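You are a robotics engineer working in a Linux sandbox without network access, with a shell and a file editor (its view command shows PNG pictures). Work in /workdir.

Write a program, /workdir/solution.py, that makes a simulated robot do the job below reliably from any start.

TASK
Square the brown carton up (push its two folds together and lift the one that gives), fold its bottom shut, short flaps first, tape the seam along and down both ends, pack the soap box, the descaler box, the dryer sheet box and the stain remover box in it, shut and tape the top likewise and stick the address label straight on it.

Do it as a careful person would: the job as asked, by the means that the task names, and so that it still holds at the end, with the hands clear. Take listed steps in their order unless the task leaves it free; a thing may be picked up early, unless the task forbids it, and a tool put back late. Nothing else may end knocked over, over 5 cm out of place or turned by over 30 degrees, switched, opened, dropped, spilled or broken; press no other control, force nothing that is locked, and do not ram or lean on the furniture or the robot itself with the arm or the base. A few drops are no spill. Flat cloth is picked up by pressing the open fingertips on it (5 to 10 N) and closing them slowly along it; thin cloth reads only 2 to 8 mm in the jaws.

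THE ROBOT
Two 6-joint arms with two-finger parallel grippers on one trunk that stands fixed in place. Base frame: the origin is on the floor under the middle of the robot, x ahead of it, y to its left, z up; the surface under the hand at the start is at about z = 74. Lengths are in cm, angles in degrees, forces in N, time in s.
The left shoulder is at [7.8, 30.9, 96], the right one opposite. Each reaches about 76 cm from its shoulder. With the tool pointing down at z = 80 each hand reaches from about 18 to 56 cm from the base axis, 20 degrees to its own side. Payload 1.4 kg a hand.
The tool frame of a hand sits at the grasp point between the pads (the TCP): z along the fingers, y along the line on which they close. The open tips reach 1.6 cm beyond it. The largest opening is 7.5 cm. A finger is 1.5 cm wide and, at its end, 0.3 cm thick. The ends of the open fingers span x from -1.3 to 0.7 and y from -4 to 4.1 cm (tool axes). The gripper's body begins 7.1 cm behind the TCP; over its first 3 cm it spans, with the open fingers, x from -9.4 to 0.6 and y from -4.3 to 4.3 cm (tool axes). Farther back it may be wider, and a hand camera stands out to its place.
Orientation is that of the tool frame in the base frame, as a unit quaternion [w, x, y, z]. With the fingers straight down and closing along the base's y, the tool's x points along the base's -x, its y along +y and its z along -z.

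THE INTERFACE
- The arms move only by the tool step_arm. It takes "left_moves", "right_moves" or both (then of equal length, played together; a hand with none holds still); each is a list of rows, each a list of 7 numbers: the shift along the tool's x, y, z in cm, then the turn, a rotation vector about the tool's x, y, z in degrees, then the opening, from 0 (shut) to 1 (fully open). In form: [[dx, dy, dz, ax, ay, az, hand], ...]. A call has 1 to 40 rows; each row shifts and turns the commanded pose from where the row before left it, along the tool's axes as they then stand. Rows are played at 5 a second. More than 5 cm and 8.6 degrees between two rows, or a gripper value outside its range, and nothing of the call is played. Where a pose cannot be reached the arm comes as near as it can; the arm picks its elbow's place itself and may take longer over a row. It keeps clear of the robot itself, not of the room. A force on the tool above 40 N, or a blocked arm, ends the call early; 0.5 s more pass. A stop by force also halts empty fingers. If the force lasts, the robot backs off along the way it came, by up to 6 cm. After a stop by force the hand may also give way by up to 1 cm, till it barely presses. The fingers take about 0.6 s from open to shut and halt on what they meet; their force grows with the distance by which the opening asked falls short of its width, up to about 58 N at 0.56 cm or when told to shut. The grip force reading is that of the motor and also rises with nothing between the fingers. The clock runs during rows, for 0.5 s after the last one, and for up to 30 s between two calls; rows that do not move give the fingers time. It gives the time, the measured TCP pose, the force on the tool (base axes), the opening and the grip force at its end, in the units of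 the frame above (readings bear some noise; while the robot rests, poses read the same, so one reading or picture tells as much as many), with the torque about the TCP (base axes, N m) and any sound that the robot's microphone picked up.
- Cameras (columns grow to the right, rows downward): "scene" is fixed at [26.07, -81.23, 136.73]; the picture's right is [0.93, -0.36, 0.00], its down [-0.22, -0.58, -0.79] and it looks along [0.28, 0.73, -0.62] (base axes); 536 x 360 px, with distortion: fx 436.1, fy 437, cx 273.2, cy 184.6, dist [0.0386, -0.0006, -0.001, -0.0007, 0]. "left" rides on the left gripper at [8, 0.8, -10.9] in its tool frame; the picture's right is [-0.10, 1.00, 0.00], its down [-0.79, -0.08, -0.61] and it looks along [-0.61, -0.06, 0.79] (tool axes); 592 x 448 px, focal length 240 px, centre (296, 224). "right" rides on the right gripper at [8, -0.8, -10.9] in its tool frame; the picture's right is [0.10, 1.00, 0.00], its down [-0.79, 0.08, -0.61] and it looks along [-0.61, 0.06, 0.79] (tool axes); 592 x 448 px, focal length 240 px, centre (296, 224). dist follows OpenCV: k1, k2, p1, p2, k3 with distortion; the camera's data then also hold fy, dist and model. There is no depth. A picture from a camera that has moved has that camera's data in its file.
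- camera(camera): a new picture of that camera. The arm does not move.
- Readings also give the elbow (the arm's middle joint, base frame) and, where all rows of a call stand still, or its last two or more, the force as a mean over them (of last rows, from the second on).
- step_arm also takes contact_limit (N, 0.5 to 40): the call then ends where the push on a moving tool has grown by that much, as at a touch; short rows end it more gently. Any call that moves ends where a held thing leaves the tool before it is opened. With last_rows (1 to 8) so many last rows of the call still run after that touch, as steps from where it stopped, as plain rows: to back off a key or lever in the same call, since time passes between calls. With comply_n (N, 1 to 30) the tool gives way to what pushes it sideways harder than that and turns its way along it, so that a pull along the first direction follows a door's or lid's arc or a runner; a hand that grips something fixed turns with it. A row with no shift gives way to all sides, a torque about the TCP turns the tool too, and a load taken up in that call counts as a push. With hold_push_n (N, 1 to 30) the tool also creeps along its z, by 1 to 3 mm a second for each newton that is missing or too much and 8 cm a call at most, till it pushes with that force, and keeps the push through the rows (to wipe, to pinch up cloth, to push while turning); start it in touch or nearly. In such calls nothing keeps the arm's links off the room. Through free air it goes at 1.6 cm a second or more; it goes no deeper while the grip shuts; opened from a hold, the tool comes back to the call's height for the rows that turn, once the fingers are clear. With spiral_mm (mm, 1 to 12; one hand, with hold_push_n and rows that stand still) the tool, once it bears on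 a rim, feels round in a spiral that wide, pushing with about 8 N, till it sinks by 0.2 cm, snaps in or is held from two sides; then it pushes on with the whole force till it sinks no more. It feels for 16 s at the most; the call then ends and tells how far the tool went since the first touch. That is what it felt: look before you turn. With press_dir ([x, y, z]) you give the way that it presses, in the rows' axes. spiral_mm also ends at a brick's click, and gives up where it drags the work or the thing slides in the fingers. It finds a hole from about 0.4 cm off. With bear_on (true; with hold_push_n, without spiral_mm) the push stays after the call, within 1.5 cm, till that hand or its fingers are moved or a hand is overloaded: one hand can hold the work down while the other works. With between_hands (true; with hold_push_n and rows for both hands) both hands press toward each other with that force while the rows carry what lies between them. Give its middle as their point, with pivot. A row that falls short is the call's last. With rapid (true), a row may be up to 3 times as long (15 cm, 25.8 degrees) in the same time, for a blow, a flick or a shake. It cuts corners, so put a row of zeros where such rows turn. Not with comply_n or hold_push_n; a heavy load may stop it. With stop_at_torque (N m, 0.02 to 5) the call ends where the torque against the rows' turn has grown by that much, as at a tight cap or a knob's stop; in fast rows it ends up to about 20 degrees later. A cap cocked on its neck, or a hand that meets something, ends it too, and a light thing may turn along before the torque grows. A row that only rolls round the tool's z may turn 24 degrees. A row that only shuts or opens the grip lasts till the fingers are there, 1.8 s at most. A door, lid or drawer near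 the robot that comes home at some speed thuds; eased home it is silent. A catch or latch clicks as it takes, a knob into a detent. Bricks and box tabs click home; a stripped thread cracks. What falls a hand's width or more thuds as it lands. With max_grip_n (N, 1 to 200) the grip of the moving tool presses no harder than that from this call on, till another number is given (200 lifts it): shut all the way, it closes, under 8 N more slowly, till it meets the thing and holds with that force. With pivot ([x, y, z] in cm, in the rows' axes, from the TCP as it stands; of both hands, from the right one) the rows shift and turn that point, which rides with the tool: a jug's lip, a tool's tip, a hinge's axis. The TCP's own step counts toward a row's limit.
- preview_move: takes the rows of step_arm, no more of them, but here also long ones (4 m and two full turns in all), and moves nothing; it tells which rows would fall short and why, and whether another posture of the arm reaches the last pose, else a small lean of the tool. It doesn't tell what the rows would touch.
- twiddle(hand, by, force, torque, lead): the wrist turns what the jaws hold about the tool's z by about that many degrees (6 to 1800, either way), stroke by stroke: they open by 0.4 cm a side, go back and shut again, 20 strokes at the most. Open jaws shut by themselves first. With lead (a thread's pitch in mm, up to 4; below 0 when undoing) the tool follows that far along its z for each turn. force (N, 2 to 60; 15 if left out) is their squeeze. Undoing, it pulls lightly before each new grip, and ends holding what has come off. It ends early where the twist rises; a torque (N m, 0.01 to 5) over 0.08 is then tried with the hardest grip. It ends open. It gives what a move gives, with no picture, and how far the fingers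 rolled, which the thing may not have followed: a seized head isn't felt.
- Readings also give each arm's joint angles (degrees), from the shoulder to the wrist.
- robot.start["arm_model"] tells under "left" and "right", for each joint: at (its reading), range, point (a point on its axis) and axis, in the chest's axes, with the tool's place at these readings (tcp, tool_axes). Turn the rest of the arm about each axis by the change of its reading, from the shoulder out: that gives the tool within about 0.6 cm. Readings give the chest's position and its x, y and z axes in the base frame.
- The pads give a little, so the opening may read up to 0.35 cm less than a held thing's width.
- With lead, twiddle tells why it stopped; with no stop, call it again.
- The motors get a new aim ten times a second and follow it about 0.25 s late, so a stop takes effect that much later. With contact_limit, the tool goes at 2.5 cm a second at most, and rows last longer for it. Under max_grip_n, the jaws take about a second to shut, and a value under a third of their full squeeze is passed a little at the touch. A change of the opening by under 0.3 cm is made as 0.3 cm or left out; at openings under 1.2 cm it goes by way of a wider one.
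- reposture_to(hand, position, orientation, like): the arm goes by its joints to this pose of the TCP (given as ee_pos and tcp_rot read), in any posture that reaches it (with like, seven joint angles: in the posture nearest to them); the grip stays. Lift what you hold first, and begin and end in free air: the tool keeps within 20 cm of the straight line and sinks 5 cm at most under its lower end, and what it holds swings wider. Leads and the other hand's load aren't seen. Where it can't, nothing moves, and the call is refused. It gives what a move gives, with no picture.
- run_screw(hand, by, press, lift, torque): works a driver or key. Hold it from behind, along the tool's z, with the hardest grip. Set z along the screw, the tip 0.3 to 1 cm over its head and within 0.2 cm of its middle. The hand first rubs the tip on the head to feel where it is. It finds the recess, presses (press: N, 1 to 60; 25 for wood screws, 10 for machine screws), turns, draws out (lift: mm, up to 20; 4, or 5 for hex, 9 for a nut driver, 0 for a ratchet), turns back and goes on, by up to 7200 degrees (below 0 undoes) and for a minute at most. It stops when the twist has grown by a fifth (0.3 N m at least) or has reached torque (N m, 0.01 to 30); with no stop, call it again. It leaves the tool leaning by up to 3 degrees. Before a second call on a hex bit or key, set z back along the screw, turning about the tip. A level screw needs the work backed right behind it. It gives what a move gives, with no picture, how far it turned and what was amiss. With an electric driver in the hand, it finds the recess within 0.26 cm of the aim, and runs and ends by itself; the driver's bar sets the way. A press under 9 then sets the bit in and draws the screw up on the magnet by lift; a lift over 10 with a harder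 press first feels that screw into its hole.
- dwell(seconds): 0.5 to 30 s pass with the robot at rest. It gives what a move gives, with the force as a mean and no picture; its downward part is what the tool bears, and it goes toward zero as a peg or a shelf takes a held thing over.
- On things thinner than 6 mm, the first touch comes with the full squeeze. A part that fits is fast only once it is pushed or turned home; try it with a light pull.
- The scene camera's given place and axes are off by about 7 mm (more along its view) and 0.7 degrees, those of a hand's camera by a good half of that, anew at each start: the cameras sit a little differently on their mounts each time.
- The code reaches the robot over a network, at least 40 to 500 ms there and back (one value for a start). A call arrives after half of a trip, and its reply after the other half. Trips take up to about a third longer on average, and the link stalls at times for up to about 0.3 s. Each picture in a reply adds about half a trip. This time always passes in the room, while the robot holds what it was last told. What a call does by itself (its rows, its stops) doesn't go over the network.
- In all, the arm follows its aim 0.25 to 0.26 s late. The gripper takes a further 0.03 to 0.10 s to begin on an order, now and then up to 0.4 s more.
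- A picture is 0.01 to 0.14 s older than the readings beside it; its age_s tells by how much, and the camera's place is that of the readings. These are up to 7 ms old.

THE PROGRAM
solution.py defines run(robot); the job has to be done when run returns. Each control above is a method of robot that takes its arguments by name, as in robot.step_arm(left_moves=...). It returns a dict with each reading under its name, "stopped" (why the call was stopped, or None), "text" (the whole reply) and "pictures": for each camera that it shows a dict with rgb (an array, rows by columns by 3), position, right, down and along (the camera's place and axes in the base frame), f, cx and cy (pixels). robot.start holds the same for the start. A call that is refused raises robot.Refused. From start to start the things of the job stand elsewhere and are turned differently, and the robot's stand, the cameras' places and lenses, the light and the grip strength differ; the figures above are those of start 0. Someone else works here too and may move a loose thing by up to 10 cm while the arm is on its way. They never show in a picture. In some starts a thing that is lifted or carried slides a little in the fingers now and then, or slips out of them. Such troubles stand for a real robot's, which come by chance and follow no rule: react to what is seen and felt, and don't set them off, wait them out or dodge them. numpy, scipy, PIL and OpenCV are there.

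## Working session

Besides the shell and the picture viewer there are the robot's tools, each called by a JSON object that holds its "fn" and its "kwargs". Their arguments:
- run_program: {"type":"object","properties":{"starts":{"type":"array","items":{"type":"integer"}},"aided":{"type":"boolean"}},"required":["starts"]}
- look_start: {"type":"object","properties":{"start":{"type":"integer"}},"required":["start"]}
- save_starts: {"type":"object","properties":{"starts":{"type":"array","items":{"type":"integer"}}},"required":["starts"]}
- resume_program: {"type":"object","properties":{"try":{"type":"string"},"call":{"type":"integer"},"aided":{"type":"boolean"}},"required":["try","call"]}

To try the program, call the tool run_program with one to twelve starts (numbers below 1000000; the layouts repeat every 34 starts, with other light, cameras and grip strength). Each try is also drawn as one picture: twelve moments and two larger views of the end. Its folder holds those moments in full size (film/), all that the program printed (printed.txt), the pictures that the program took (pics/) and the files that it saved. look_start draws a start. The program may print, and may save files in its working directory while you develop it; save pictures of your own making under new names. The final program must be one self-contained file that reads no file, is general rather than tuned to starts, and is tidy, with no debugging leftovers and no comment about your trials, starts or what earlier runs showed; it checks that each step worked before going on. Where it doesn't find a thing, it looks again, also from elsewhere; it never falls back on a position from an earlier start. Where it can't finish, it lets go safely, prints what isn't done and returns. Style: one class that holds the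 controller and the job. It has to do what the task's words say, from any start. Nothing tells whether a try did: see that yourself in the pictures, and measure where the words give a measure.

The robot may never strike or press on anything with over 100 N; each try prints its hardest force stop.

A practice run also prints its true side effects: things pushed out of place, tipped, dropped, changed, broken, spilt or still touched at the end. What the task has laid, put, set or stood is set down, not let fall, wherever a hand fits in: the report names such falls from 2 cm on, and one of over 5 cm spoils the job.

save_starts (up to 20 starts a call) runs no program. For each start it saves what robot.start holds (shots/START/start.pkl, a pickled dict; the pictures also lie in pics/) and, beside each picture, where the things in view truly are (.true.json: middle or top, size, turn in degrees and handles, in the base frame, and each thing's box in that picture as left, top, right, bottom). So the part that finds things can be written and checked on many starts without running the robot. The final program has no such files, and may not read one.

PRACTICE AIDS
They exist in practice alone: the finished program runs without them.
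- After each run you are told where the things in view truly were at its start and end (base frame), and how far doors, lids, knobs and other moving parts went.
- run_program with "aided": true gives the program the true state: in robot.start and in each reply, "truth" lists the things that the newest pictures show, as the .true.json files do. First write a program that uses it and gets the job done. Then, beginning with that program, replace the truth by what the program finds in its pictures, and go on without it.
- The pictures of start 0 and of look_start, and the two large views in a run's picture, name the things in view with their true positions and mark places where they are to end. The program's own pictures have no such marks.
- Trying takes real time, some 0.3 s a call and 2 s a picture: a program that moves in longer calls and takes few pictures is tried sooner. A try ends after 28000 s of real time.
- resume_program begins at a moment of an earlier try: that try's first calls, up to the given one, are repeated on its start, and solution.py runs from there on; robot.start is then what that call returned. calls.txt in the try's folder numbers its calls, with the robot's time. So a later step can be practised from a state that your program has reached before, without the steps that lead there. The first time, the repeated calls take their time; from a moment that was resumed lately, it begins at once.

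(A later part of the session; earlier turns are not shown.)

```bash
cd /workdir; sed -n 480,880p src/e_job.py
```

```text
                if norm(error) < 0.6:
                    break

    def press_long_flaps(self):
        """Hold both long flaps shut with the left hand's jaws across the seam; the steeper far flap is caught first."""
        for attempt in range(3):
            across, rolled = (self.axes @ rot(X, roll) @ down(180, 42) for roll in (0, 15))
            self.travel(LEFT, self.at(7, -1.7, 10), rolled, 1)
            self.reach(LEFT, (self.at(6, -1.7, 8),), (self.at(6, -1.7, 5.7),), (self.at(6, 0.5, 5),), step=1.2)
            seam, aside = self.at(6, 0, 0.9), ZERO
            for height, opening, force in ((3.6, 1, 3), (2.3, 0.8, 8), (0.9, 0.45, 16)):
                goal = self.at(6, 0, height)
                self.move(left=(*pushing(LEFT, goal + aside, across, -force * (Z + 0.2 * self.axes[:, 0]), max_lag=11), opening), step=1, wait=1)
                aside = aside + 0.8 * self.axes[:, 1] * ((goal - self.tip(LEFT)) @ self.axes[:, 1])
            if self.see_seam():
                return
            self.move(left=[(seam + Z, across), (self.at(7, 0, 9), None, 1)], step=2)
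        raise RuntimeError('the long flaps did not shut')

    def tape(self):
        """Tape the upper seam, if need be again, until the tape shows all along it and on both ends."""
        for attempt in range(4):
            try:
                self.tape_seam()
            except RuntimeError as trouble:
                self.trace(f'TROUBLE {trouble}')
                self.free_hands()
                self.find_gun()
            shares = self.tape_found(self.see_carton())
            self.trace(f'tape {vec(*shares)}')
            if min(shares) > 0.7:
                return
        raise RuntimeError('the tape does not cover the seam and both ends')

    def tape_seam(self):
        """Roll tape up the right end, along the seam and down the left end."""
        self.take_gun()
        wall, self.drag = HALF_LONG + 1.45, ZERO
        self.travel(RIGHT, *self.gun_aim(self.at(-wall - 5, 0, -4), working_gun(heading(self.axes[:, 0]), 10)),
                    point=self.roller, speed=0.7)
        self.press_long_flaps()
        across = self.axes @ down(180, 42)
        self.roll((-wall - 1, -4.5, 10, 0, 0), (-wall, -4.5, 10, 5.5, 0), (-wall, -3, 14, 5.5, 0), (-wall, -1.5, 18, 5.5, 0), (-wall, -1, 20, 1, 0),
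                  (-wall, 2.2, 25, 0, 0), (-9.8, 2.2, 25, 0, 0), (-9.8, 1.3, 25, 0, 4), (-7.5, 1.3, 25, 0, 6), (-5, 1.3, 25, 0, 6))
        self.move(left=[(self.at(6, 0, 1.2), across), (self.at(9, 0, 2.4), None), (self.at(17, -2, 3.5), None, 0)], step=2)
        beside = self.axes @ down(132, 60, -60)
        self.travel(LEFT, self.at(7, -5.6, 4), beside)
        self.move(left=[(self.at(7, -5.6, 1.5), None), pushing(LEFT, self.at(7, -5.6, 0.8), beside, -12 * Z, max_lag=11)], step=1, wait=1)
        self.roll((-1, 1.3, 36, 0, 6), (3, 1.3, 44, 0, 6), (7, 1.3, 48, 0, 6), (10, 1.3, 48, 0, 5),
                  (wall + 0.7, 1, 48, 0, 0), (wall + 0.7, -1.2, 48, 0, 0),
                  (wall, -1.2, 48, -5.5, 0), (wall, -2.5, 48, -5.5, 0), (wall, -3.8, 48, -5.5, 0), (wall, -5, 48, -5.5, 0))
        self.drag = ZERO
        self.roll((wall, -5, 48, -1, 0), (wall + 2, -5, 48, 0, 0), (wall + 10, -4, 42, 0, 0), (wall + 7, 2, 40, 0, 0), (wall - 2, 5, 35, 0, 0))
        self.move(left=[(self.at(7, -5.6, 2.6), beside), (self.at(12, -10, 6), None)])
        self.put_gun_down()

    # ------------------------------------------------------------------ turning over

    def carry(self, way, overhang=0):
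        """Take the carton between the fingertips, by its short walls, and lead it through the states
        (middle between the tips, yaw, turn of the hands about that line, squeeze, push down)."""
        sides, tools, fix = {LEFT: 1, RIGHT: -1}, {}, {LEFT: ZERO, RIGHT: ZERO}

        def place(hand, middle, yaw, out=0):
            return middle + rot(Z, yaw) @ X * sides[hand] * (HALF_LONG + 0.7 + out) + Z * max(0, 1.5 * (out - 1.5))

        def hold(hand, tool, middle, yaw, turn, squeeze=0, weight=0, out=0):
            p, axes = place(hand, middle, yaw, out), rot(Z, yaw) @ rot(X, turn) @ tool
            if squeeze:
                p, axes = pushing(hand, p, axes, -rot(Z, yaw) @ X * sides[hand] * squeeze - Z * weight / 2, max_lag=12)
            return p + fix[hand] * bool(squeeze), axes, 0

        def go(*states, wait=0):
            self.move(**{hand: [hold(hand, tools[hand], *state) for state in states] for hand in sides}, step=1, turn=4, wait=wait)
            middle, yaw = states[-1][:2]
            for hand in sides:
                error = place(hand, middle, yaw) - self.tip(hand)
                fix[hand] = np.clip(fix[hand] + 0.5 * rot(Z, yaw) @ (error @ rot(Z, yaw) * vec(0, 1, 1)), -2, 2)

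        first, last = (*way[0][:3], 0, 0), (*way[-1][:3], 0, 0)
        for hand, side in sides.items():
            options = [(0.05 * abs(lean - 42) + 0.03 * abs(ahead) + 0.02 * abs(roll),
                        rot(Y, side * (lean - 0.7 * side * overhang)) @ rot(X, -ahead) @ down(-90, 0, roll))
                       for lean in (42, 34, 50, 58) for ahead in (0, 15, -15, 30, 45, 60) for roll in (0, -25, 25, -50, 50)]
            tests = [(*first, 4), (*last, 4)] + way[::-1]
            tools[hand] = self.choose(hand, options, lambda tool: (hold(hand, tool, *state) for state in tests),
                                      ignore=('carton', 'arm'), room=min(2.5, way[0][0][2] - TABLE - 0.3))
            if tools[hand] is None:
                raise RuntimeError(f'the {hand} hand cannot reach the side of the carton')
        for hand in sides:
            self.travel(hand, *hold(hand, tools[hand], *first, 4))
        go((*first, 1.5), first, (*first[:3], 2), wait=1)
        for state in way:
            go(state, wait=1)
        go(last, (*last, 1.5), (*last, 4))

    def shift(self, place, yaw, height):
        """Set the carton down at another place and heading, holding it at this height."""
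        start, end, start_yaw = vec(*self.centre[:2], TABLE + height), vec(*place, TABLE + height), heading(self.axes[:, 0])
        way = [(start + (end - start) * t + Z * lift, start_yaw + (yaw - start_yaw) * t, 0, 6)
               for t, lift in ((0, 0), (0.05, 0.7), (0.5, 0.7), (1, 0.7), (1, 0))]
        self.carry(way)
        self.set_carton(vec(*place, self.centre[2]), rot(Z, yaw - start_yaw) @ self.axes)
        self.see_carton()

    def turn_over(self):
        """Lift the carton by the rim of its open end, so that it swings round and hangs with that end up."""
        self.shift(self.spot, FOLD_YAW, 11.5)
        rim = 3.9
        for attempt in range(3):
            yaw, start = heading(self.axes[:, 0]), self.centre + self.axes[:, 2] * (rim if self.upper == OPEN else -rim)
            lowest = CARD + HALF_HIGH + rim
            way = [(start, yaw, -25, 4), (start, yaw, -25, 7)]
            way += [(vec(*(start + (vec(*self.spot, 0) - start) * t)[:2], TABLE + height), yaw + (FOLD_YAW - yaw) * t, 40 * t - 25, 7, push)
                    for t, height, push in ((0.3, 10.5, 0), (0.6, 12.5, 0), (1, 15, 0), (1, 15, 0), (1, 12, 0), (1, lowest + 0.8, 0), (1, lowest, 2))]
            self.carry(way)
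            self.set_carton(vec(*self.spot, TABLE + lowest - rim), rot(Z, FOLD_YAW), upper=OPEN, lower=SHUT)
            self.see_how_it_lies()
            if self.upper == OPEN and self.axes[2, 2] > 0.5:
                return
        raise RuntimeError('the carton did not turn over')

    # ------------------------------------------------------------------ the boxes

    def set_box(self, name, place, yaw, size=None):
        if size is not None:
            self.sizes[name] = size
        self.obstacles[name] = (vec(*place[:2], TABLE + self.sizes[name][2] / 2), rot(Z, yaw), self.sizes[name] / 2)

    def box_grips(self, packing):
        """Ways to take a box: (cost, (tip's place along the box, tilt, its heading, misalignment, lean across))."""
        if packing:
            return [(0, (-2.3, -23, turn, 0, 0)) for turn in (0, 180)]
        return [(0.03 * abs(tilt - 10) + 0.3 * abs(along) + 0.004 * skew**2 + 0.008 * lean**2, (along, tilt, turn, skew, lean))
                for along in (0.5, -1.5, 2) for tilt in (10, 25, 40, 53) for turn in (0, 180)
                for skew in (0, 15, -15, 30, -30) for lean in (0, 12, -12, 24, -24)]

    def box_poses(self, name, centre, frame, grip):
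        """Tip poses above and at a box, and the box's pose in the hand once the jaws have aligned it."""
        along, tilt, turn, skew, lean = grip
        _, width, height = self.sizes[name]
        held = frame @ rot(Z, turn + skew) @ rot(X, lean)
        axes = held @ down(0, tilt)
        rise = max(1.6, height - 2, 0.6 + 0.03 * tilt) + 0.02 * abs(lean)
        tip = centre + frame @ rot(Z, turn) @ X * along + Z * (rise - height / 2)
        opening = min(1, (width + 2.2 + 0.06 * (abs(skew) + abs(lean))) / 7.5)
        back = Z * 7 if tilt < 30 else Z * 5 - 4 * axes[:, 2]
        return [(tip + back, axes, opening), (tip, axes, opening)], (axes.T @ (centre - tip) * vec(1, 0, 1), axes.T @ held)

    def plan_grasp(self, hand, name, packing=False, pose=None):
        centre, frame = pose or self.obstacles[name][:2]
        return self.choose(hand, self.box_grips(packing), lambda grip: self.box_poses(name, centre, frame, grip)[0][::-1],
                           ignore=(name, 'arm'), room=0.6)

    def take_box(self, hand, name, packing=False):
        """Grasp and lift a box. Returns its pose in the hand, or None if that did not work."""
        for look in range(3):
            grip = self.plan_grasp(hand, name, packing)
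            if grip is None:
                return None
            planned = self.obstacles[name][0]
            p, axes, opening = self.box_poses(name, *self.obstacles[name][:2], grip)[0][0]
            self.travel(hand, *self.need(hand, [(1, (p, axes, opening)), (0, (p + 3 * Z, axes, opening))], lambda pose: [pose], (name, 'arm')))
            self.see_box(hand, name)
            if norm(self.obstacles[name][0] - planned) < 2 and norm(self.tip(hand) - p) < 5:
                break
        grip = self.plan_grasp(hand, name, packing) or grip
        (above, at), (offset, turn) = self.box_poses(name, *self.obstacles[name][:2], grip)
        self.move(**{hand: above})
        self.reach(hand, (at[0] + 0.45 * (above[0] - at[0]),), at)
        self.grip(hand, 0, max_grip_n=BOX_GRIP)
        self.move(**{hand: [(at[0] + 3 * Z, None), (above[0], None)]}, step=2)
        if abs(self.gap(hand) - self.sizes[name][1]) > 0.7:
            if self.reading[hand + '_gripper_force'] > 4 and self.gap(hand) > 1:
                self.move(**{hand: (at[0], None)}, step=2)
            self.grip(hand, 1)
            self.move(**{hand: above[:2]}, step=2)
            return None
        del self.obstacles[name]
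        self.load[hand] = np.array([[*(TIP + offset + turn[:, 0] * side * 2), 3.2] for side in (-1, 1)])
        return offset, turn

    def drop_pose(self, held, centre, frame, opening=0):
        axes = frame @ held[1].T
        return centre - axes @ held[0], axes, opening

    def let_go(self, hand, name, spare):
        self.load[hand] = EMPTY
        self.move(**{hand: (None, None, (self.sizes[name][1] + spare) / 7.5)}, wait=3)

    def move_box(self, hand, name, places):
        """Take a box to the best of the (cost, (x, y, yaw)) places that is free."""
        held = self.take_box(hand, name)
        if held is None:
            return False
        height, opening = TABLE + self.sizes[name][2] / 2 + 0.3, min(1, (self.sizes[name][1] + 2) / 7.5)

        def poses(place):
            return [self.drop_pose(held, vec(*place[:2], height + rise), rot(Z, place[2]), opening) for rise in (0, 7)]

        place = self.choose(hand, [(cost, (x, y, yaw + turn)) for cost, (x, y, yaw) in places for turn in (0, 180)],
                            poses, ignore=('table', 'arm'), room=1)
        if place is None:
            raise RuntimeError(f'there is no free place for the {name}')
        at, above = poses(place)
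        self.travel(hand, *above[:2])
        self.reach(hand, at[:2])
        self.let_go(hand, name, 2)
        self.set_box(name, place, place[2])
        self.move(**{hand: (above[0] + 2 * Z, None)}, step=2)
        return True

    def outline_of(self, name, pose=None):
        """Points round a box's foot."""
        centre, axes = pose or self.obstacles[name][:2]
        return centre + (FOOT * self.sizes[name] / 2) @ axes.T

    def needed_space(self):
        """Blocks of the space in which the carton is squared up, moved and turned."""
        yaw, u = heading(self.axes[:, 0]), self.axes[:, 0]
        start, goal = vec(*self.centre[:2], TABLE) + 7.5 * u, vec(*self.spot, TABLE)
        space = [(start + 13 * u, rot(Z, yaw), vec(4.5, 5, 9))] + [(goal, rot(Z, a), vec(12.5, 10, 9)) for a in (FOLD_YAW, TAPE_YAW)]
        space.append((vec(*self.folding_spot[:2], TABLE), rot(Z, FOLD_YAW), vec(14.5, 10, 9)))
        for t in np.linspace(0, 1, 5):
            middle, frame = start + (vec(*self.lying_spot, TABLE) - start) * t, rot(Z, yaw + (FOLD_YAW - yaw) * t)
            space += [(middle, frame, vec(11.5, 13.4, 9)), (middle + 13 * frame[:, 0], frame, vec(4.5, 4.5, 9))]
        return space

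    def free_places(self, name, xs, ys, yaws, keep_off=()):
        """(cost, place) for the places on the bare table that leave room round the box."""
        places, others = [], [box for other, box in self.obstacles.items() if other != name]
        for place in ((x, y, yaw) for x in xs for y in ys for yaw in yaws if x > self.table_edge + 5):
            foot = self.outline_of(name, (vec(*place[:2], TABLE + 0.5), rot(Z, place[2])))
            room = box_distance(foot, *others).min()
            if room > 1.5 and foot[:, 0].min() > self.table_edge + 1 and (not keep_off or box_distance(foot, *keep_off).min() > 1):
                places.append((0.6 * max(0, 4 - room)**2 + 0.3 * max(0, self.table_edge + 9 - place[0]), place))
        return places

    def grasp_cost(self, hand, name, packing=False, pose=None):
        self.plan_grasp(hand, name, packing, pose)
        return self.chosen_cost

    def clear_space(self):
        """Set aside the boxes that are in the way, or that the standing carton would put out of reach."""
        space, flat = self.needed_space(), self.obstacles['carton']
        standing = (vec(*self.spot, TABLE + 9), np.eye(3), vec(8, 11, 9))
        for attempt in range(16):
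            self.obstacles['carton'] = standing
            waiting = [name for name in BOXES if box_distance(self.outline_of(name), *space).min() < 0
                       or (self.obstacles[name][0][1] < 0 and min(self.grasp_cost(hand, name) for hand in OTHER) > 6)]
            self.obstacles['carton'] = flat
            if not waiting:
                return
            cost, hand, name = min((self.grasp_cost(hand, name) + 4 * (hand == RIGHT), hand, name) for hand in OTHER for name in waiting)
            here = self.obstacles[name][0]
            places = self.free_places(name, range(26, 58, 3), range(-2, 40, 3), range(-60, 61, 30), space)
            self.fetch(hand, name, lambda: self.move_box(hand, name, [(cost + 0.03 * norm(place[:2] - here[:2]), place) for cost, place in places]))
        raise RuntimeError('the boxes could not be set aside')

    def fetch(self, hand, name, action):
        """Do something with a box; if it has left the fingers on the way, find it again."""
        self.park(OTHER[hand])
        try:
            action()
        except RuntimeError:
            if len(self.load[hand]) == 0 or self.gap(hand) > 3:
                raise
            self.load[hand] = EMPTY
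            self.grip(hand, 1)
            self.find_box(name)

    def handover_places(self, name):
        """Places beside the carton from which the right hand can take a box for packing."""
        places = []
        for cost, place in self.free_places(name, range(26, 53, 3), range(-6, 10, 3), (-30, -45, -15, 0, 15)):
            pose = (vec(*place[:2], TABLE + self.sizes[name][2] / 2), rot(Z, place[2]))
            if self.grasp_cost(RIGHT, name, True, pose) < 2.5:
                places.append((cost + self.chosen_cost + 0.05 * abs(place[1]), place))
        return places

    def put_in(self, name, end, side):
        """Lower a box into one quarter of the carton, the hand leaning towards the carton's middle."""
        held = self.take_box(RIGHT, name, packing=True)
        if held is None:
            return
        _, width, height = self.sizes[name]
        along = self.axes @ rot(Z, 90 + 90 * end)

        def pose(u, v, rise, lean):
            frame = along @ rot(X, -lean * side * end)
            corner = self.centre + self.axes @ vec(u * end, v * side, 0)
            corner[2] = TABLE + FLOOR + rise
            return self.drop_pose(held, corner + frame @ vec(0, -side * end * width / 2, height / 2), frame)[:2]

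        edge, lean = (0.2, 2) if side > 0 else (1.4, 20)
        way = [pose(3.2, -width / 2, 18.5, -14 * side), pose(3.2, 0.8 * (side > 0) - width / 2, 8, -3 * side), pose(5.1, edge, 5, lean), pose(5.1, edge, 0.4, lean)]
        self.travel(RIGHT, *way[0])
        self.move(right=way[1:], step=1.2, turn=5, wait=1)
        self.let_go(RIGHT, name, 0.9)
        self.move(right=way[-2::-1], step=1.5, turn=5)
        self.see_carton()

    def pack(self):
        slots = dict(zip(BOXES, [(1, -1), (1, 1), (-1, -1), (-1, 1)]))
        for attempt in range(30):
            waiting = [name for name in BOXES if name in self.obstacles]
            if not waiting:
                return
            ready = [name for name in waiting if self.obstacles[name][0][1] < 12 and self.grasp_cost(RIGHT, name, True) < 4]
            if ready:
                self.fetch(RIGHT, ready[0], lambda: self.put_in(ready[0], *slots[ready[0]]))
                continue
            cost, hand, name = min((self.grasp_cost(hand, name) + 4 * (hand == RIGHT) + 0.5 * waiting.index(name), hand, name)
                                   for hand in OTHER for name in waiting)
            self.fetch(hand, name, lambda: self.move_box(hand, name, self.handover_places(name)))
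        raise RuntimeError('not all boxes could be packed')

    def park(self, hand):
        p, axes = PARKED[hand]
        if norm(self.tip(hand) - p) > 3:
            self.travel(hand, p, axes, 1)

    # ------------------------------------------------------------------ the label

    def set_label(self, x, y, yaw):
        self.label = (vec(x, y, TABLE + LABEL_HEIGHT), yaw)
        self.obstacles['feeder'] = (self.label[0] + rot(Z, yaw) @ FEEDER[0], rot(Z, yaw), FEEDER[1])

    def take_label(self):
        """Pinch the end of the label that stands out of the feeder and peel it off."""
        goal, laid = self.at(LABEL[0] / 2 - 1.6, LABEL_SIDE, LID + 1), self.axes @ rot(Z, 180)
        options = [(0.1 * abs(pitch - 25) + 0.05 * abs(swing), rot(Y, pitch) @ rot(Z, swing) @ down(0, 90, roll))
                   for pitch in (25, 32, 40, 50) for swing in (0, 20, -20, 40, -40) for roll in (90, -90)]

        def on_label(x, z=0):
            return self.label[0] + rot(Z, self.label[1]) @ vec(x + 1.6 - LABEL[0] / 2, 0, z)

        def poses(tool):
            axes = rot(Z, self.label[1]) @ tool
            return [(on_label(0) - 4 * axes[:, 2], axes, 0.45), (on_label(0), axes, 0.45), (goal, laid @ tool, 0)]

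        self.label_tool = self.need(LEFT, options, poses, ignore=('feeder', 'carton', 'arm'))
        for look in range(3):
            before = poses(self.label_tool)[0]
            self.travel(LEFT, *before)
            self.see_label()
            if norm(poses(self.label_tool)[0][0] - self.tip(LEFT)) < 2:
                break
        self.reach(LEFT, *poses(self.label_tool)[:2], step=1)
        self.grip(LEFT, 0, max_grip_n=200)
        self.move(left=[(on_label(x, z), None) for x, z in ((-1, 1), (-4, 3), (-9, 10))], step=1)
        self.load[LEFT] = np.array([[*(TIP + self.label_tool.T @ vec(*p)), 3.8] for p in ((3, 0, -1.5), (6, 0, -4.5))])

    def stick_label(self):
        """Let the label's free end down on the lid, lay the rest and press it on all over."""
        axes, free = self.axes @ rot(Z, 180) @ self.label_tool, LABEL[0] - 1.6

        def held(rise, back=0):
            return self.at(np.sqrt(free**2 - min(rise, 7)**2) - LABEL[0] / 2 + back, LABEL_SIDE, LID + rise), axes

        options = [(0.02 * abs(tilt - 30) + 0.01 * abs(yaw + 30), self.axes @ down(yaw, tilt))
                   for tilt in (15, 30, 45) for yaw in range(-120, 1, 30)]
        tool = self.choose(RIGHT, options, lambda axes: [(self.at(u, LABEL_SIDE, w), axes, 0) for u, w in ((-13, 6), (5, 1))],
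                           ignore=('carton', 'arm'))

        def dab(u, v, opening):
            above = (self.at(u, LABEL_SIDE + v, LID + 1.3), tool, opening)
            return [above, (*pushing(RIGHT, self.at(u, LABEL_SIDE + v, LID + 0.1), tool, -7 * Z), opening)] + [(None, None)] * 2 + [above]

        self.travel(RIGHT, self.at(-13, LABEL_SIDE, 6), tool, 0)
        self.travel(LEFT, *held(11))
        self.load[LEFT] = EMPTY
        self.move(left=[held(rise) for rise in (7, 5.5, 4, 2.5, 1.5)], step=0.8, wait=1)
        self.move(right=[(self.at(-5, LABEL_SIDE, 4), None)] + dab(-4.8, 0, 0) + dab(-3.2, 0, 0) + dab(-1.6, 0, 0)[:-1], step=1)
        self.move(left=(*held(1.6), 0.2), wait=2)
        self.move(left=[held(1.6, 3), held(3, 8)], step=1)
        self.move(left=held(8, 14))
        self.move(right=dab(-1.6, 0, 0)[-1:] + [p for u in np.arange(0, 5, 1.6) for p in dab(u, 0, 0)], step=1.2)
        self.move(right=(self.at(-12, LABEL_SIDE, 10), None))

    def return_gun(self):
        if abs(self.gun_home[2] - self.gun[2]) > 8 or norm((self.gun_home - self.gun)[:2]) > 2:
            self.slide_gun(self.gun_home)

    def free_hands(self):
        """Put down what the hands hold and take them out of the way."""
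        for hand in OTHER:
            if not len(self.load[hand]):
                self.grip(hand, 1)
                self.move(**{hand: (self.tip(hand) + 5 * Z * (self.tip(hand)[2] < 100), self.pose(hand)[1])})
        if len(self.load[RIGHT]):
            self.put_gun_down()
```

```bash
cd /workdir; cat src/a_base.py src/b_things.py src/c_control.py
```

```text
"""Set up a flat carton, tape its bottom, pack four boxes, tape its top and label it.

Lengths are in cm, angles in degrees and forces in N, all in the base frame.
"""
import re
from itertools import product
from types import SimpleNamespace

import cv2
import numpy as np
from scipy.linalg import block_diag
from scipy.spatial.transform import Rotation

X, Y, Z = np.eye(3)
ZERO, EMPTY = np.zeros(3), np.zeros((0, 4))
LEFT, RIGHT = 'left', 'right'
OTHER = {LEFT: RIGHT, RIGHT: LEFT}
TABLE = 74.0


def vec(*values):
    return np.array(values, float)


def norm(v):
    return np.linalg.norm(v, axis=-1)


def sin(deg):
    return np.sin(np.radians(deg))


def cos(deg):
    return np.cos(np.radians(deg))


def heading(v):
    return np.degrees(np.arctan2(v[1], v[0]))


def wrap(deg, period=360):
    return (deg + period / 2) % period - period / 2


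def spin(rotvec):
    return cv2.Rodrigues(np.radians(np.asarray(rotvec, float)))[0]


def rot(axis, deg):
    return spin(axis * deg)


def turn_between(a, b):
    """Rotation vector from a to b, in the axes of a."""
    return np.degrees(Rotation.from_matrix(a.T @ b).as_rotvec())


def down(yaw=0, tilt=0, roll=0):
    """Tool pointing down, tilted towards the heading yaw; without roll the camera is behind."""
    return rot(Z, yaw) @ rot(Y, 180 - tilt) @ rot(Z, roll)


# The arms. Joints: yaw, shoulder, elbow, wrist pitch, wrist swing, roll.
MOUNT = {LEFT: vec(6, 30, 96), RIGHT: vec(6, -30, 96)}
UPPER_ARM, FOREARM, ELBOW_OFFSET, WRIST = 26.4, 24.5, 6.0, 7.4
FLANGE = vec(4.4, 0, 16.62)
LOWEST, HIGHEST = vec(-148, -88, 25, -88, -88, -118), vec(148, 118, 175, 88, 88, 118)
STIFFNESS = vec(80, 80, 80, 10, 10, 10) * 100  # N cm per radian
TIP = vec(-0.3, 0, 1.6)
FINGER_BALLS = vec((-0.3, 0.2, 0.7, 1), (-0.9, 0.5, -1.5, 1.5), (-1.8, 0.9, -4, 2.3))
HAND_BALLS = vec((-2, 2.2, -8.3, 2.7), (-2, -2.2, -8.3, 2.7), (-7, 2.2, -8.3, 2.7), (-7, -2.2, -8.3, 2.7),
                 (-4.4, 0, -12.5, 3.5), (-4.4, 0, -16.6, 4), (1, 0, -11.6, 1.6), (4.5, 0, -11.6, 1.6),
                 (8.6, 0, -11.7, 2.4))
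LINK_RADII = vec(4, 3.2, 4, 3.3, 3.3, 3.5, 4.5, 4, 4)
# What is learnt from pictures and touches: the offsets of the joints and of the cameras' mounts.
OFFSETS = {LEFT: slice(0, 6), RIGHT: slice(6, 12)}
MOUNTS = {'scene': slice(12, 18), LEFT: slice(18, 24), RIGHT: slice(24, 30)}
ERRORS = vec(*(1.2, 2, 2.5, 2.5, 2.5, 1.5) * 2, *(0.5,) * 5, 0.9, *(0.3, 0.3, 0.3, 0.2, 0.2, 0.4) * 2)
TRUNK = [(vec(0, 0, 88.3), np.eye(3), vec(15.3, 40, 1.2))] + [(p - 3 * Z, np.eye(3), vec(5, 5, 4.5)) for p in MOUNT.values()]


def forward(hand, joints):
    """TCP position, tool axes and points along the links, for one posture or many."""
    q = np.moveaxis(np.asarray(joints, float), -1, 0)
    s, c = sin(q), cos(q)
    outward = np.stack([c[0], s[0], 0 * s[0]], -1)

    def ray(angle):
        return sin(angle)[..., None] * outward + cos(angle)[..., None] * Z

    forearm, pitch = ray(q[1] + q[2]), q[1] + q[2] + q[3]
    shoulder = MOUNT[hand] + 2 * outward
    elbow = shoulder + UPPER_ARM * ray(q[1])
    wrist = elbow + FOREARM * forearm + ELBOW_OFFSET * ray(q[1] + q[2] - 90)
    ahead, under, side = ray(pitch), ray(pitch + 90), np.stack([-s[0], c[0], 0 * s[0]], -1)
    swung = c[4, ..., None] * side + s[4, ..., None] * ahead
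    axes = np.stack([c[5, ..., None] * under + s[5, ..., None] * swung, c[5, ..., None] * swung - s[5, ..., None] * under,
                     c[4, ..., None] * ahead - s[4, ..., None] * side], -1)
    links = ([wrist + 3.7 * ahead, wrist + WRIST * ahead - 5.3 * under] + [wrist - d * forearm for d in (0, 7, 14, 21)]
             + [shoulder + t * (elbow - shoulder) for t in (1, 0.7, 0.4)])
    return wrist + WRIST * ahead + axes @ FLANGE, axes, np.stack(links, -2)


def inverse(hand, tcp, axes):
    """Joint angles for a TCP pose, and how far they stay inside their limits."""
    w = tcp - axes @ FLANGE - MOUNT[hand]
    yaw = heading(w)
    m = rot(Z, -yaw) @ axes
    pitch = (heading((m[2, 2], m[0, 2])) + 90) % 360 - 90
    out, up = np.hypot(w[0], w[1]) - 2 - WRIST * sin(pitch), w[2] - WRIST * cos(pitch)
    span, lower = np.hypot(out, up), np.hypot(FOREARM, ELBOW_OFFSET)
    bend = np.degrees(np.arccos(np.clip((span**2 - UPPER_ARM**2 - lower**2) / (2 * UPPER_ARM * lower), -1, 1)))
    shoulder = heading((up, out)) - heading((UPPER_ARM + lower * cos(bend), lower * sin(bend)))
    elbow = bend + heading((FOREARM, ELBOW_OFFSET))
    q = vec(yaw, shoulder, elbow, pitch - shoulder - elbow,
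            -np.degrees(np.arcsin(np.clip(m[1, 2], -1, 1))), heading((m[1, 1], m[1, 0])))
    return q, min((q - LOWEST).min(), (HIGHEST - q).min()) - 5 * max(0, span - UPPER_ARM - lower)


def jacobian(hand, joints, point=ZERO):
    """Turn of the tool and shift of a point on it, for a degree of each joint."""
    tcp, r, _ = forward(hand, np.vstack([joints, joints + 0.01 * np.eye(6)]))
    at = tcp + r @ point
    return np.vstack([Rotation.from_matrix(r[1:] @ r[0].T).as_rotvec(degrees=True).T, (at[1:] - at[0]).T]) / 0.01


def pushing(hand, p, axes, force, moment=ZERO, point=TIP, max_lag=30):
    """Aim at which the soft arm, with its point held at p, exerts this force and moment (N cm)."""
    q = inverse(hand, p - axes @ point, axes)[0]
    lag = np.degrees(np.r_[moment, np.degrees(force)] @ jacobian(hand, q, point) / STIFFNESS)
    tcp, r, _ = forward(hand, q + lag * min(1, max_lag / max(np.abs(lag).max(), 1e-6)))
    return tcp + r @ point, r


def box_distance(points, *boxes):
    """Distance of each point from the nearest of the boxes (centre, axes, half size)."""
    centres, axes, halves = map(np.array, zip(*boxes))
    d = np.abs(np.swapaxes(axes, 1, 2) @ (points.reshape(-1, 3).T - centres[..., None])) - halves[..., None]
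    return (np.sqrt((np.maximum(d, 0)**2).sum(1)) + np.minimum(d.max(1), 0)).min(0).reshape(points.shape[:-1])


# The carton: u along its long side, v along its short side, w along the tube.
HALF_LONG, HALF_SHORT, HALF_HIGH, FLAP, CARD = 10.65, 7.6, 5.05, 7.4, 0.35
CREASES = (10.5, 7.5)  # u and v of the upright creases, on the walls' inner faces
SHORT_HINGE, LID = 4.7, 0.6  # short flaps' hinges above the middle; shut flaps' top above those hinges
FLAT_SKEW = 88
OPEN, TENT, SHUT = (0, 0, 0, 0), (86, 86, 36, 44), (90, 90, 90, 90)  # flap angles: left, right, far, near
FOLD_YAW, TAPE_YAW = 90, 128

BOXES = {'soap box': vec(8.2, 5.0, 3.2), 'descaler box': vec(8.0, 4.8, 4.2),
         'dryer sheet box': vec(8.5, 5.2, 3.6), 'stain remover box': vec(7.5, 4.0, 3.6)}

# The tape gun, from a point on its handle: x towards the head, z up while it lies.
ROLLER, ROLL, GUN_MASS_CENTRE = vec(23.5, -3.3, 0), vec(13.2, 2.55, 0), vec(12, 1, 0)
GUN_WEIGHT, GUN_HEIGHT = 4.5, 2.9
HANDLE, HUB = (vec(1.25, 0, 0), vec(7.2, 1.1, 1.4)), (2.45, 3.75)
GUN_PARTS = {'handle': HANDLE, 'roll': (ROLL, vec(5.2, 5.2, 2.9)), 'roller': (vec(21, -1.5, 0), vec(4, 3.2, 2.9))}
GUN_BALLS = vec((-5, 0, 0, 2), (-1, 0, 0, 2), (6, 0, 0, 2), (*ROLL, 5.8), (19, -1, 0, 3), (*ROLLER, 2.7))
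GUN_GRIP = (vec(5.5, 0, -2), down(0, 20, 180))

LABEL = vec(11.4, 7.6, 0.1)
LABEL_HEIGHT, LABEL_SIDE = 7.5, 2.9
FEEDER = (vec(2.6, 0, -3.75), vec(5.9, 6, 3.75))  # from the label's middle, x away from its free end


def working_gun(yaw, lean):
    """Axes of the gun standing on its roller, its handle leaning towards the heading yaw."""
    return rot(Z, yaw) @ rot(Y, lean) @ np.column_stack([-Z, -X, Y])



PARKED = {LEFT: (vec(25, 48, 98), down(35, 10)), RIGHT: (vec(22, -55, 99), down(-55, 15))}
BOX_GRIP, FLOOR = 25, 0.8
GRID = vec(*[[(x, y, TABLE) for y in range(-72, 51)] for x in range(12, 91)])
FOOT = vec(*[(x, y, 0) for x in (-1, -0.5, 0, 0.5, 1) for y in (-1, 0, 1)])

class Packer:
    def __init__(self, robot):
        self.robot = robot
        self.reading = robot.start
        self.errors = SimpleNamespace(mean=np.zeros(30), spread=np.diag(ERRORS**2))
        self.command = {hand: (*self.read_pose(hand), 1.0) for hand in OTHER}
        self.load = {hand: EMPTY for hand in OTHER}  # balls round what a hand holds
        self.obstacles = {}
        self.sizes = dict(BOXES)  # length, width and height as the boxes lie
        self.casts = {}
        self.random = np.random.default_rng(0)
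        for hand in OTHER:  # the offsets turn the tool much more than they shift it
            links = np.zeros((3, 30))
            links[:, OFFSETS[hand]] = jacobian(hand, inverse(hand, vec(40, MOUNT[hand][1] / 2, 86), down())[0])[3:]
            self.learn(links, np.full(3, 0.5), ZERO)

    # ------------------------------------------------------------------ moving

    def learn(self, links, play, value, doubt=0):
        """Take in that links @ errors, but for some play, has this value."""
        mean, spread = self.errors.mean, self.errors.spread
        expected = links @ spread @ links.T + np.diag(play**2)
        gain = spread @ links.T @ np.linalg.inv(expected)
        self.errors = SimpleNamespace(mean=mean + gain @ (value - links @ mean),
                                      spread=spread + gain @ (doubt - expected) @ gain.T + 0.0003 * np.diag(ERRORS**2))

    def correct(self, hand, tcp, axes, sign=1):
        """The true pose that goes with a read one or, with sign -1, the other way round."""
        q = inverse(hand, tcp, axes)[0]
        (p0, p1), (r0, r1), _ = forward(hand, [q, q + sign * self.errors.mean[OFFSETS[hand]]])
        return tcp + p1 - p0, r1 @ r0.T @ axes

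    def read_pose(self, hand):
        w, x, y, z = self.reading[hand + '_tcp_rot']
        return vec(*self.reading[hand + '_ee_pos']), Rotation.from_quat([x, y, z, w]).as_matrix()

    def pose(self, hand):
        return self.correct(hand, *self.read_pose(hand))

    def aim(self, hand, point=TIP):
        """Where the point is told to be, with the tool's axes and opening."""
        tcp, axes = self.correct(hand, *self.command[hand][:2])
        return tcp + axes @ point, axes, self.command[hand][2]

    def tip(self, hand, point=TIP):
        tcp, axes = self.pose(hand)
        return tcp + axes @ point

    def gap(self, hand):
        return self.reading[hand + '_finger_gap']

    def force(self, hand):
        return vec(*self.reading[hand + '_force'])

    def play(self, paths, **options):
        """Play lists of (tcp, axes, opening), one entry a row. False if the robot ended early."""
        for first in range(0, len(next(iter(paths.values()))), 40):
            poses = {hand: [self.command[hand]] + path[first:first + 40] for hand, path in paths.items()}
            rows = {hand + '_moves': [np.r_[a[1].T @ (b[0] - a[0]), turn_between(a[1], b[1]), np.clip(b[2], 0, 1)].tolist()
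                                      for a, b in zip(way, way[1:])] for hand, way in poses.items()}
            self.reading = self.robot.step_arm(**rows, **options)
            ended = re.search(r'(?:stopped in|as far as the arm can:) row (\d+)', self.reading['text'])
            for hand, way in poses.items():
                self.command[hand] = way[min(int(ended[1]), len(way) - 1) if ended else -1]
            if self.reading['stopped']:
                for hand in OTHER:
                    self.command[hand] = (*self.read_pose(hand), self.command[hand][2])
                    if len(self.load[hand]) and f'({hand} hand): the held thing left' in self.reading['stopped']:
                        self.load[hand] = EMPTY
                        raise RuntimeError(f'the {hand} hand lost what it held')
            if ended or self.reading['stopped']:
                return False
        return True

    def move(self, left=None, right=None, step=3, turn=7, wait=0, point=TIP, **options):
        """Straight moves through waypoints (place of the point, axes, opening); None keeps a part."""
        ways = {hand: way if isinstance(way, list) else [way]
                for hand, way in ((LEFT, left), (RIGHT, right)) if way is not None}
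        paths, wanted = {hand: [] for hand in ways}, {hand: self.aim(hand, point) for hand in ways}
        for index in range(max(map(len, ways.values()))):
            legs = {}
            for hand, way in ways.items():
                p, axes, opening = wanted[hand] = [old if new is None else new for new, old in
                                                   zip((*way[min(index, len(way) - 1)], None, None), wanted[hand])]
                p0, r0, g0 = (paths[hand] or [self.command[hand]])[-1]
                p1, r1 = self.correct(hand, p - axes @ point, axes, -1)
                legs[hand] = p0 + r0 @ point, p1 + r1 @ point - p0 - r0 @ point, r0, turn_between(r0, r1), g0, opening - g0
            count = max(max(norm(shift) / step, norm(rotvec) / turn, (norm(shift) + np.radians(norm(rotvec)) * norm(point)) / 4.9, 1)
                        for _, shift, _, rotvec, _, _ in legs.values())
            for hand, (p, shift, axes, rotvec, opening, widening) in legs.items():
                for t in np.linspace(0, 1, int(np.ceil(count - 1e-6)) + 1)[1:]:
                    turned = axes @ spin(rotvec * t)
                    paths[hand].append((p + shift * t - turned @ point, turned, opening + widening * t))
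        return self.play({hand: path + path[-1:] * wait for hand, path in paths.items()}, **options)

    def reach(self, hand, *way, step=1.5, free=1):
        """Go through the waypoints, making good at each what the friction of the joints leaves."""
        lag = ZERO
        for p, *rest in way:
            for attempt in range(3):
                self.move(**{hand: (p + lag, *rest)}, step=step, turn=4.5 * step, wait=1)
                error = (p - self.tip(hand)) * free
                if norm(error) < 0.5:
                    break
                lag = np.clip(lag + 0.8 * error, -3, 3)

    def grip(self, hand, opening, **options):
        return self.move(**{hand: (None, None, opening)}, wait=2, **options)

    def feel_table(self, hand):
        """Learn the hand's height from a fingertip that is pressed on the table."""
        tcp, axes = self.read_pose(hand)
        corner = min((vec(x, side * (self.gap(hand) / 2 + 0.3), TIP[2]) for x in (-1, 0.6) for side in (-1, 1)), key=lambda c: axes[2] @ c)
        links = np.zeros((1, 30))
        links[0, OFFSETS[hand]] = jacobian(hand, inverse(hand, tcp, axes)[0], corner)[5]
        height = self.tip(hand, corner)[2]
        self.trace(f'table {hand} {height - TABLE:.2f} lag {height - self.aim(hand, corner)[0][2]:.2f}')
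        if height - self.aim(hand, corner)[0][2] > 0.6 and abs(height - TABLE) < 1.2:
            self.learn(links, vec(0.12), vec(TABLE - tcp[2] - axes[2] @ corner))

    def balls(self, hand, joints, opening):
        """Centres and radii of balls that cover the arm, the hand and its load."""
        fingers = FINGER_BALLS + vec(0, 3.75 * opening, 0, 0)
        tool = np.vstack([fingers, fingers * vec(1, -1, 1, 1), HAND_BALLS, self.load[hand]])
        tcp, axes, links = forward(hand, joints)
        centres = tcp[..., None, :] + tool[:, :3] @ np.swapaxes(axes, -1, -2)
        return np.concatenate([centres, links], -2), np.r_[tool[:, 3], LINK_RADII]

    def joints(self, hand):
        return inverse(hand, *self.command[hand][:2])[0] + self.errors.mean[OFFSETS[hand]]

    def clearance(self, hand, joints, opening, ignore=()):
        """Distance of the arm in these postures from everything known."""
        centres, radii = self.balls(hand, joints, opening)
        room = np.full(centres.shape[:-1], 20.0)
        if 'arm' not in ignore:
            other, other_radii = self.balls(OTHER[hand], self.joints(OTHER[hand]), self.command[OTHER[hand]][2])
            flat = centres.reshape(-1, 3)
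            squares = (flat**2).sum(1)[:, None] + (other**2).sum(1) - 2 * flat @ other.T
            room = (np.sqrt(np.maximum(squares, 0)) - other_radii).min(1).reshape(room.shape) - 1.5
        if 'table' not in ignore:
            room = np.minimum(room, centres[..., 2] - TABLE)
        room = np.minimum(room, box_distance(centres, *TRUNK, *[box for name, box in self.obstacles.items() if name not in ignore]))
        return (room - radii).min(-1)

    def route(self, hand, goal, opening):
        """Joint corners of a short way to the goal posture that keeps clear of things, or None."""
        start = self.joints(hand)
        weight = vec(1, 1, 1, 0.5, 0.4, 0.25)
        allowed = min(1.5, self.clearance(hand, np.array([start, goal]), opening).min() - 0.4)

        def rate(vias):
            ends = np.broadcast_to([start, goal], (len(vias), 2, 6))
            corners = np.concatenate([ends[:, :1], vias, ends[:, 1:]], 1)
            legs = np.diff(corners, axis=1)
            lengths = norm(legs * weight)
            samples = corners[:, :-1, None] + legs[:, :, None] * np.linspace(0, 1, 13)[1:, None]
            room = self.clearance(hand, samples.reshape(-1, 6), opening).reshape(samples.shape[:3])
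            nearness = (np.maximum(3.5 - room, 0).mean(2) * lengths).sum(1)
            worst, top = room.min((1, 2)), forward(hand, corners)[0][..., 2].max(1)
            return lengths.sum(1) + 3 * nearness + 150 * np.maximum(allowed - worst, 0) + 4 * top * bool(len(self.load[hand])), worst

        best = start + (goal - start) * vec(0.25, 0.5, 0.75)[:, None]
        (cost,), (worst,) = rate(best[None])
        for attempt in range(24):
            if worst > 3 or (attempt >= 8 and worst >= allowed):
                break
            spread = (20, 14, 10, 7, 5, 12, 4, 3)[attempt % 8] / weight
            noise = self.random.normal(size=(50, 3, 6)) * 0.5 + self.random.normal(size=(50, 1, 6)) * 0.7
            vias = np.clip(best + noise * spread * self.random.random((50, 3, 1)), LOWEST + 5, HIGHEST - 5)
            costs, worsts = rate(vias)
            i = costs.argmin()
            if costs[i] < cost:
                best, cost, worst = vias[i], costs[i], worsts[i]
        return np.vstack([start, best, goal]) if worst >= allowed else None

    def travel(self, hand, p, axes, opening=None, point=TIP, speed=1.0):
        """Go through free air to a pose, round whatever is in the way."""
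        opening = self.command[hand][2] if opening is None else opening
        goal, margin = inverse(hand, p - axes @ point, axes)
        corners = self.route(hand, goal, max(opening, self.command[hand][2])) if margin > 0 else None
        if corners is None:
            raise RuntimeError(f'the {hand} arm has no clear way to {np.round(p)}')
        fine = np.vstack([corners[0]] + [np.linspace(a, b, 40)[1:] for a, b in zip(corners, corners[1:])])
        tcp, r, _ = forward(hand, fine)
        turned = np.degrees(Rotation.from_matrix(np.swapaxes(r[:-1], 1, 2) @ r[1:]).magnitude())
        rows = np.r_[0, np.cumsum(np.maximum(norm(np.diff(tcp, axis=0)) / 4.2, turned / 7.8) / speed + 1e-6)]
        picks = np.linspace(0, rows[-1], int(rows[-1]) + 2)[1:]
        tcp, r, _ = forward(hand, np.column_stack([np.interp(picks, rows, joint) for joint in fine.T]))
        if not self.move(**{hand: [(*pose, opening) for pose in zip(tcp, r)]}, step=4.9, turn=8.5, point=ZERO):
            raise RuntimeError(f'the {hand} arm was stopped on its way')
```

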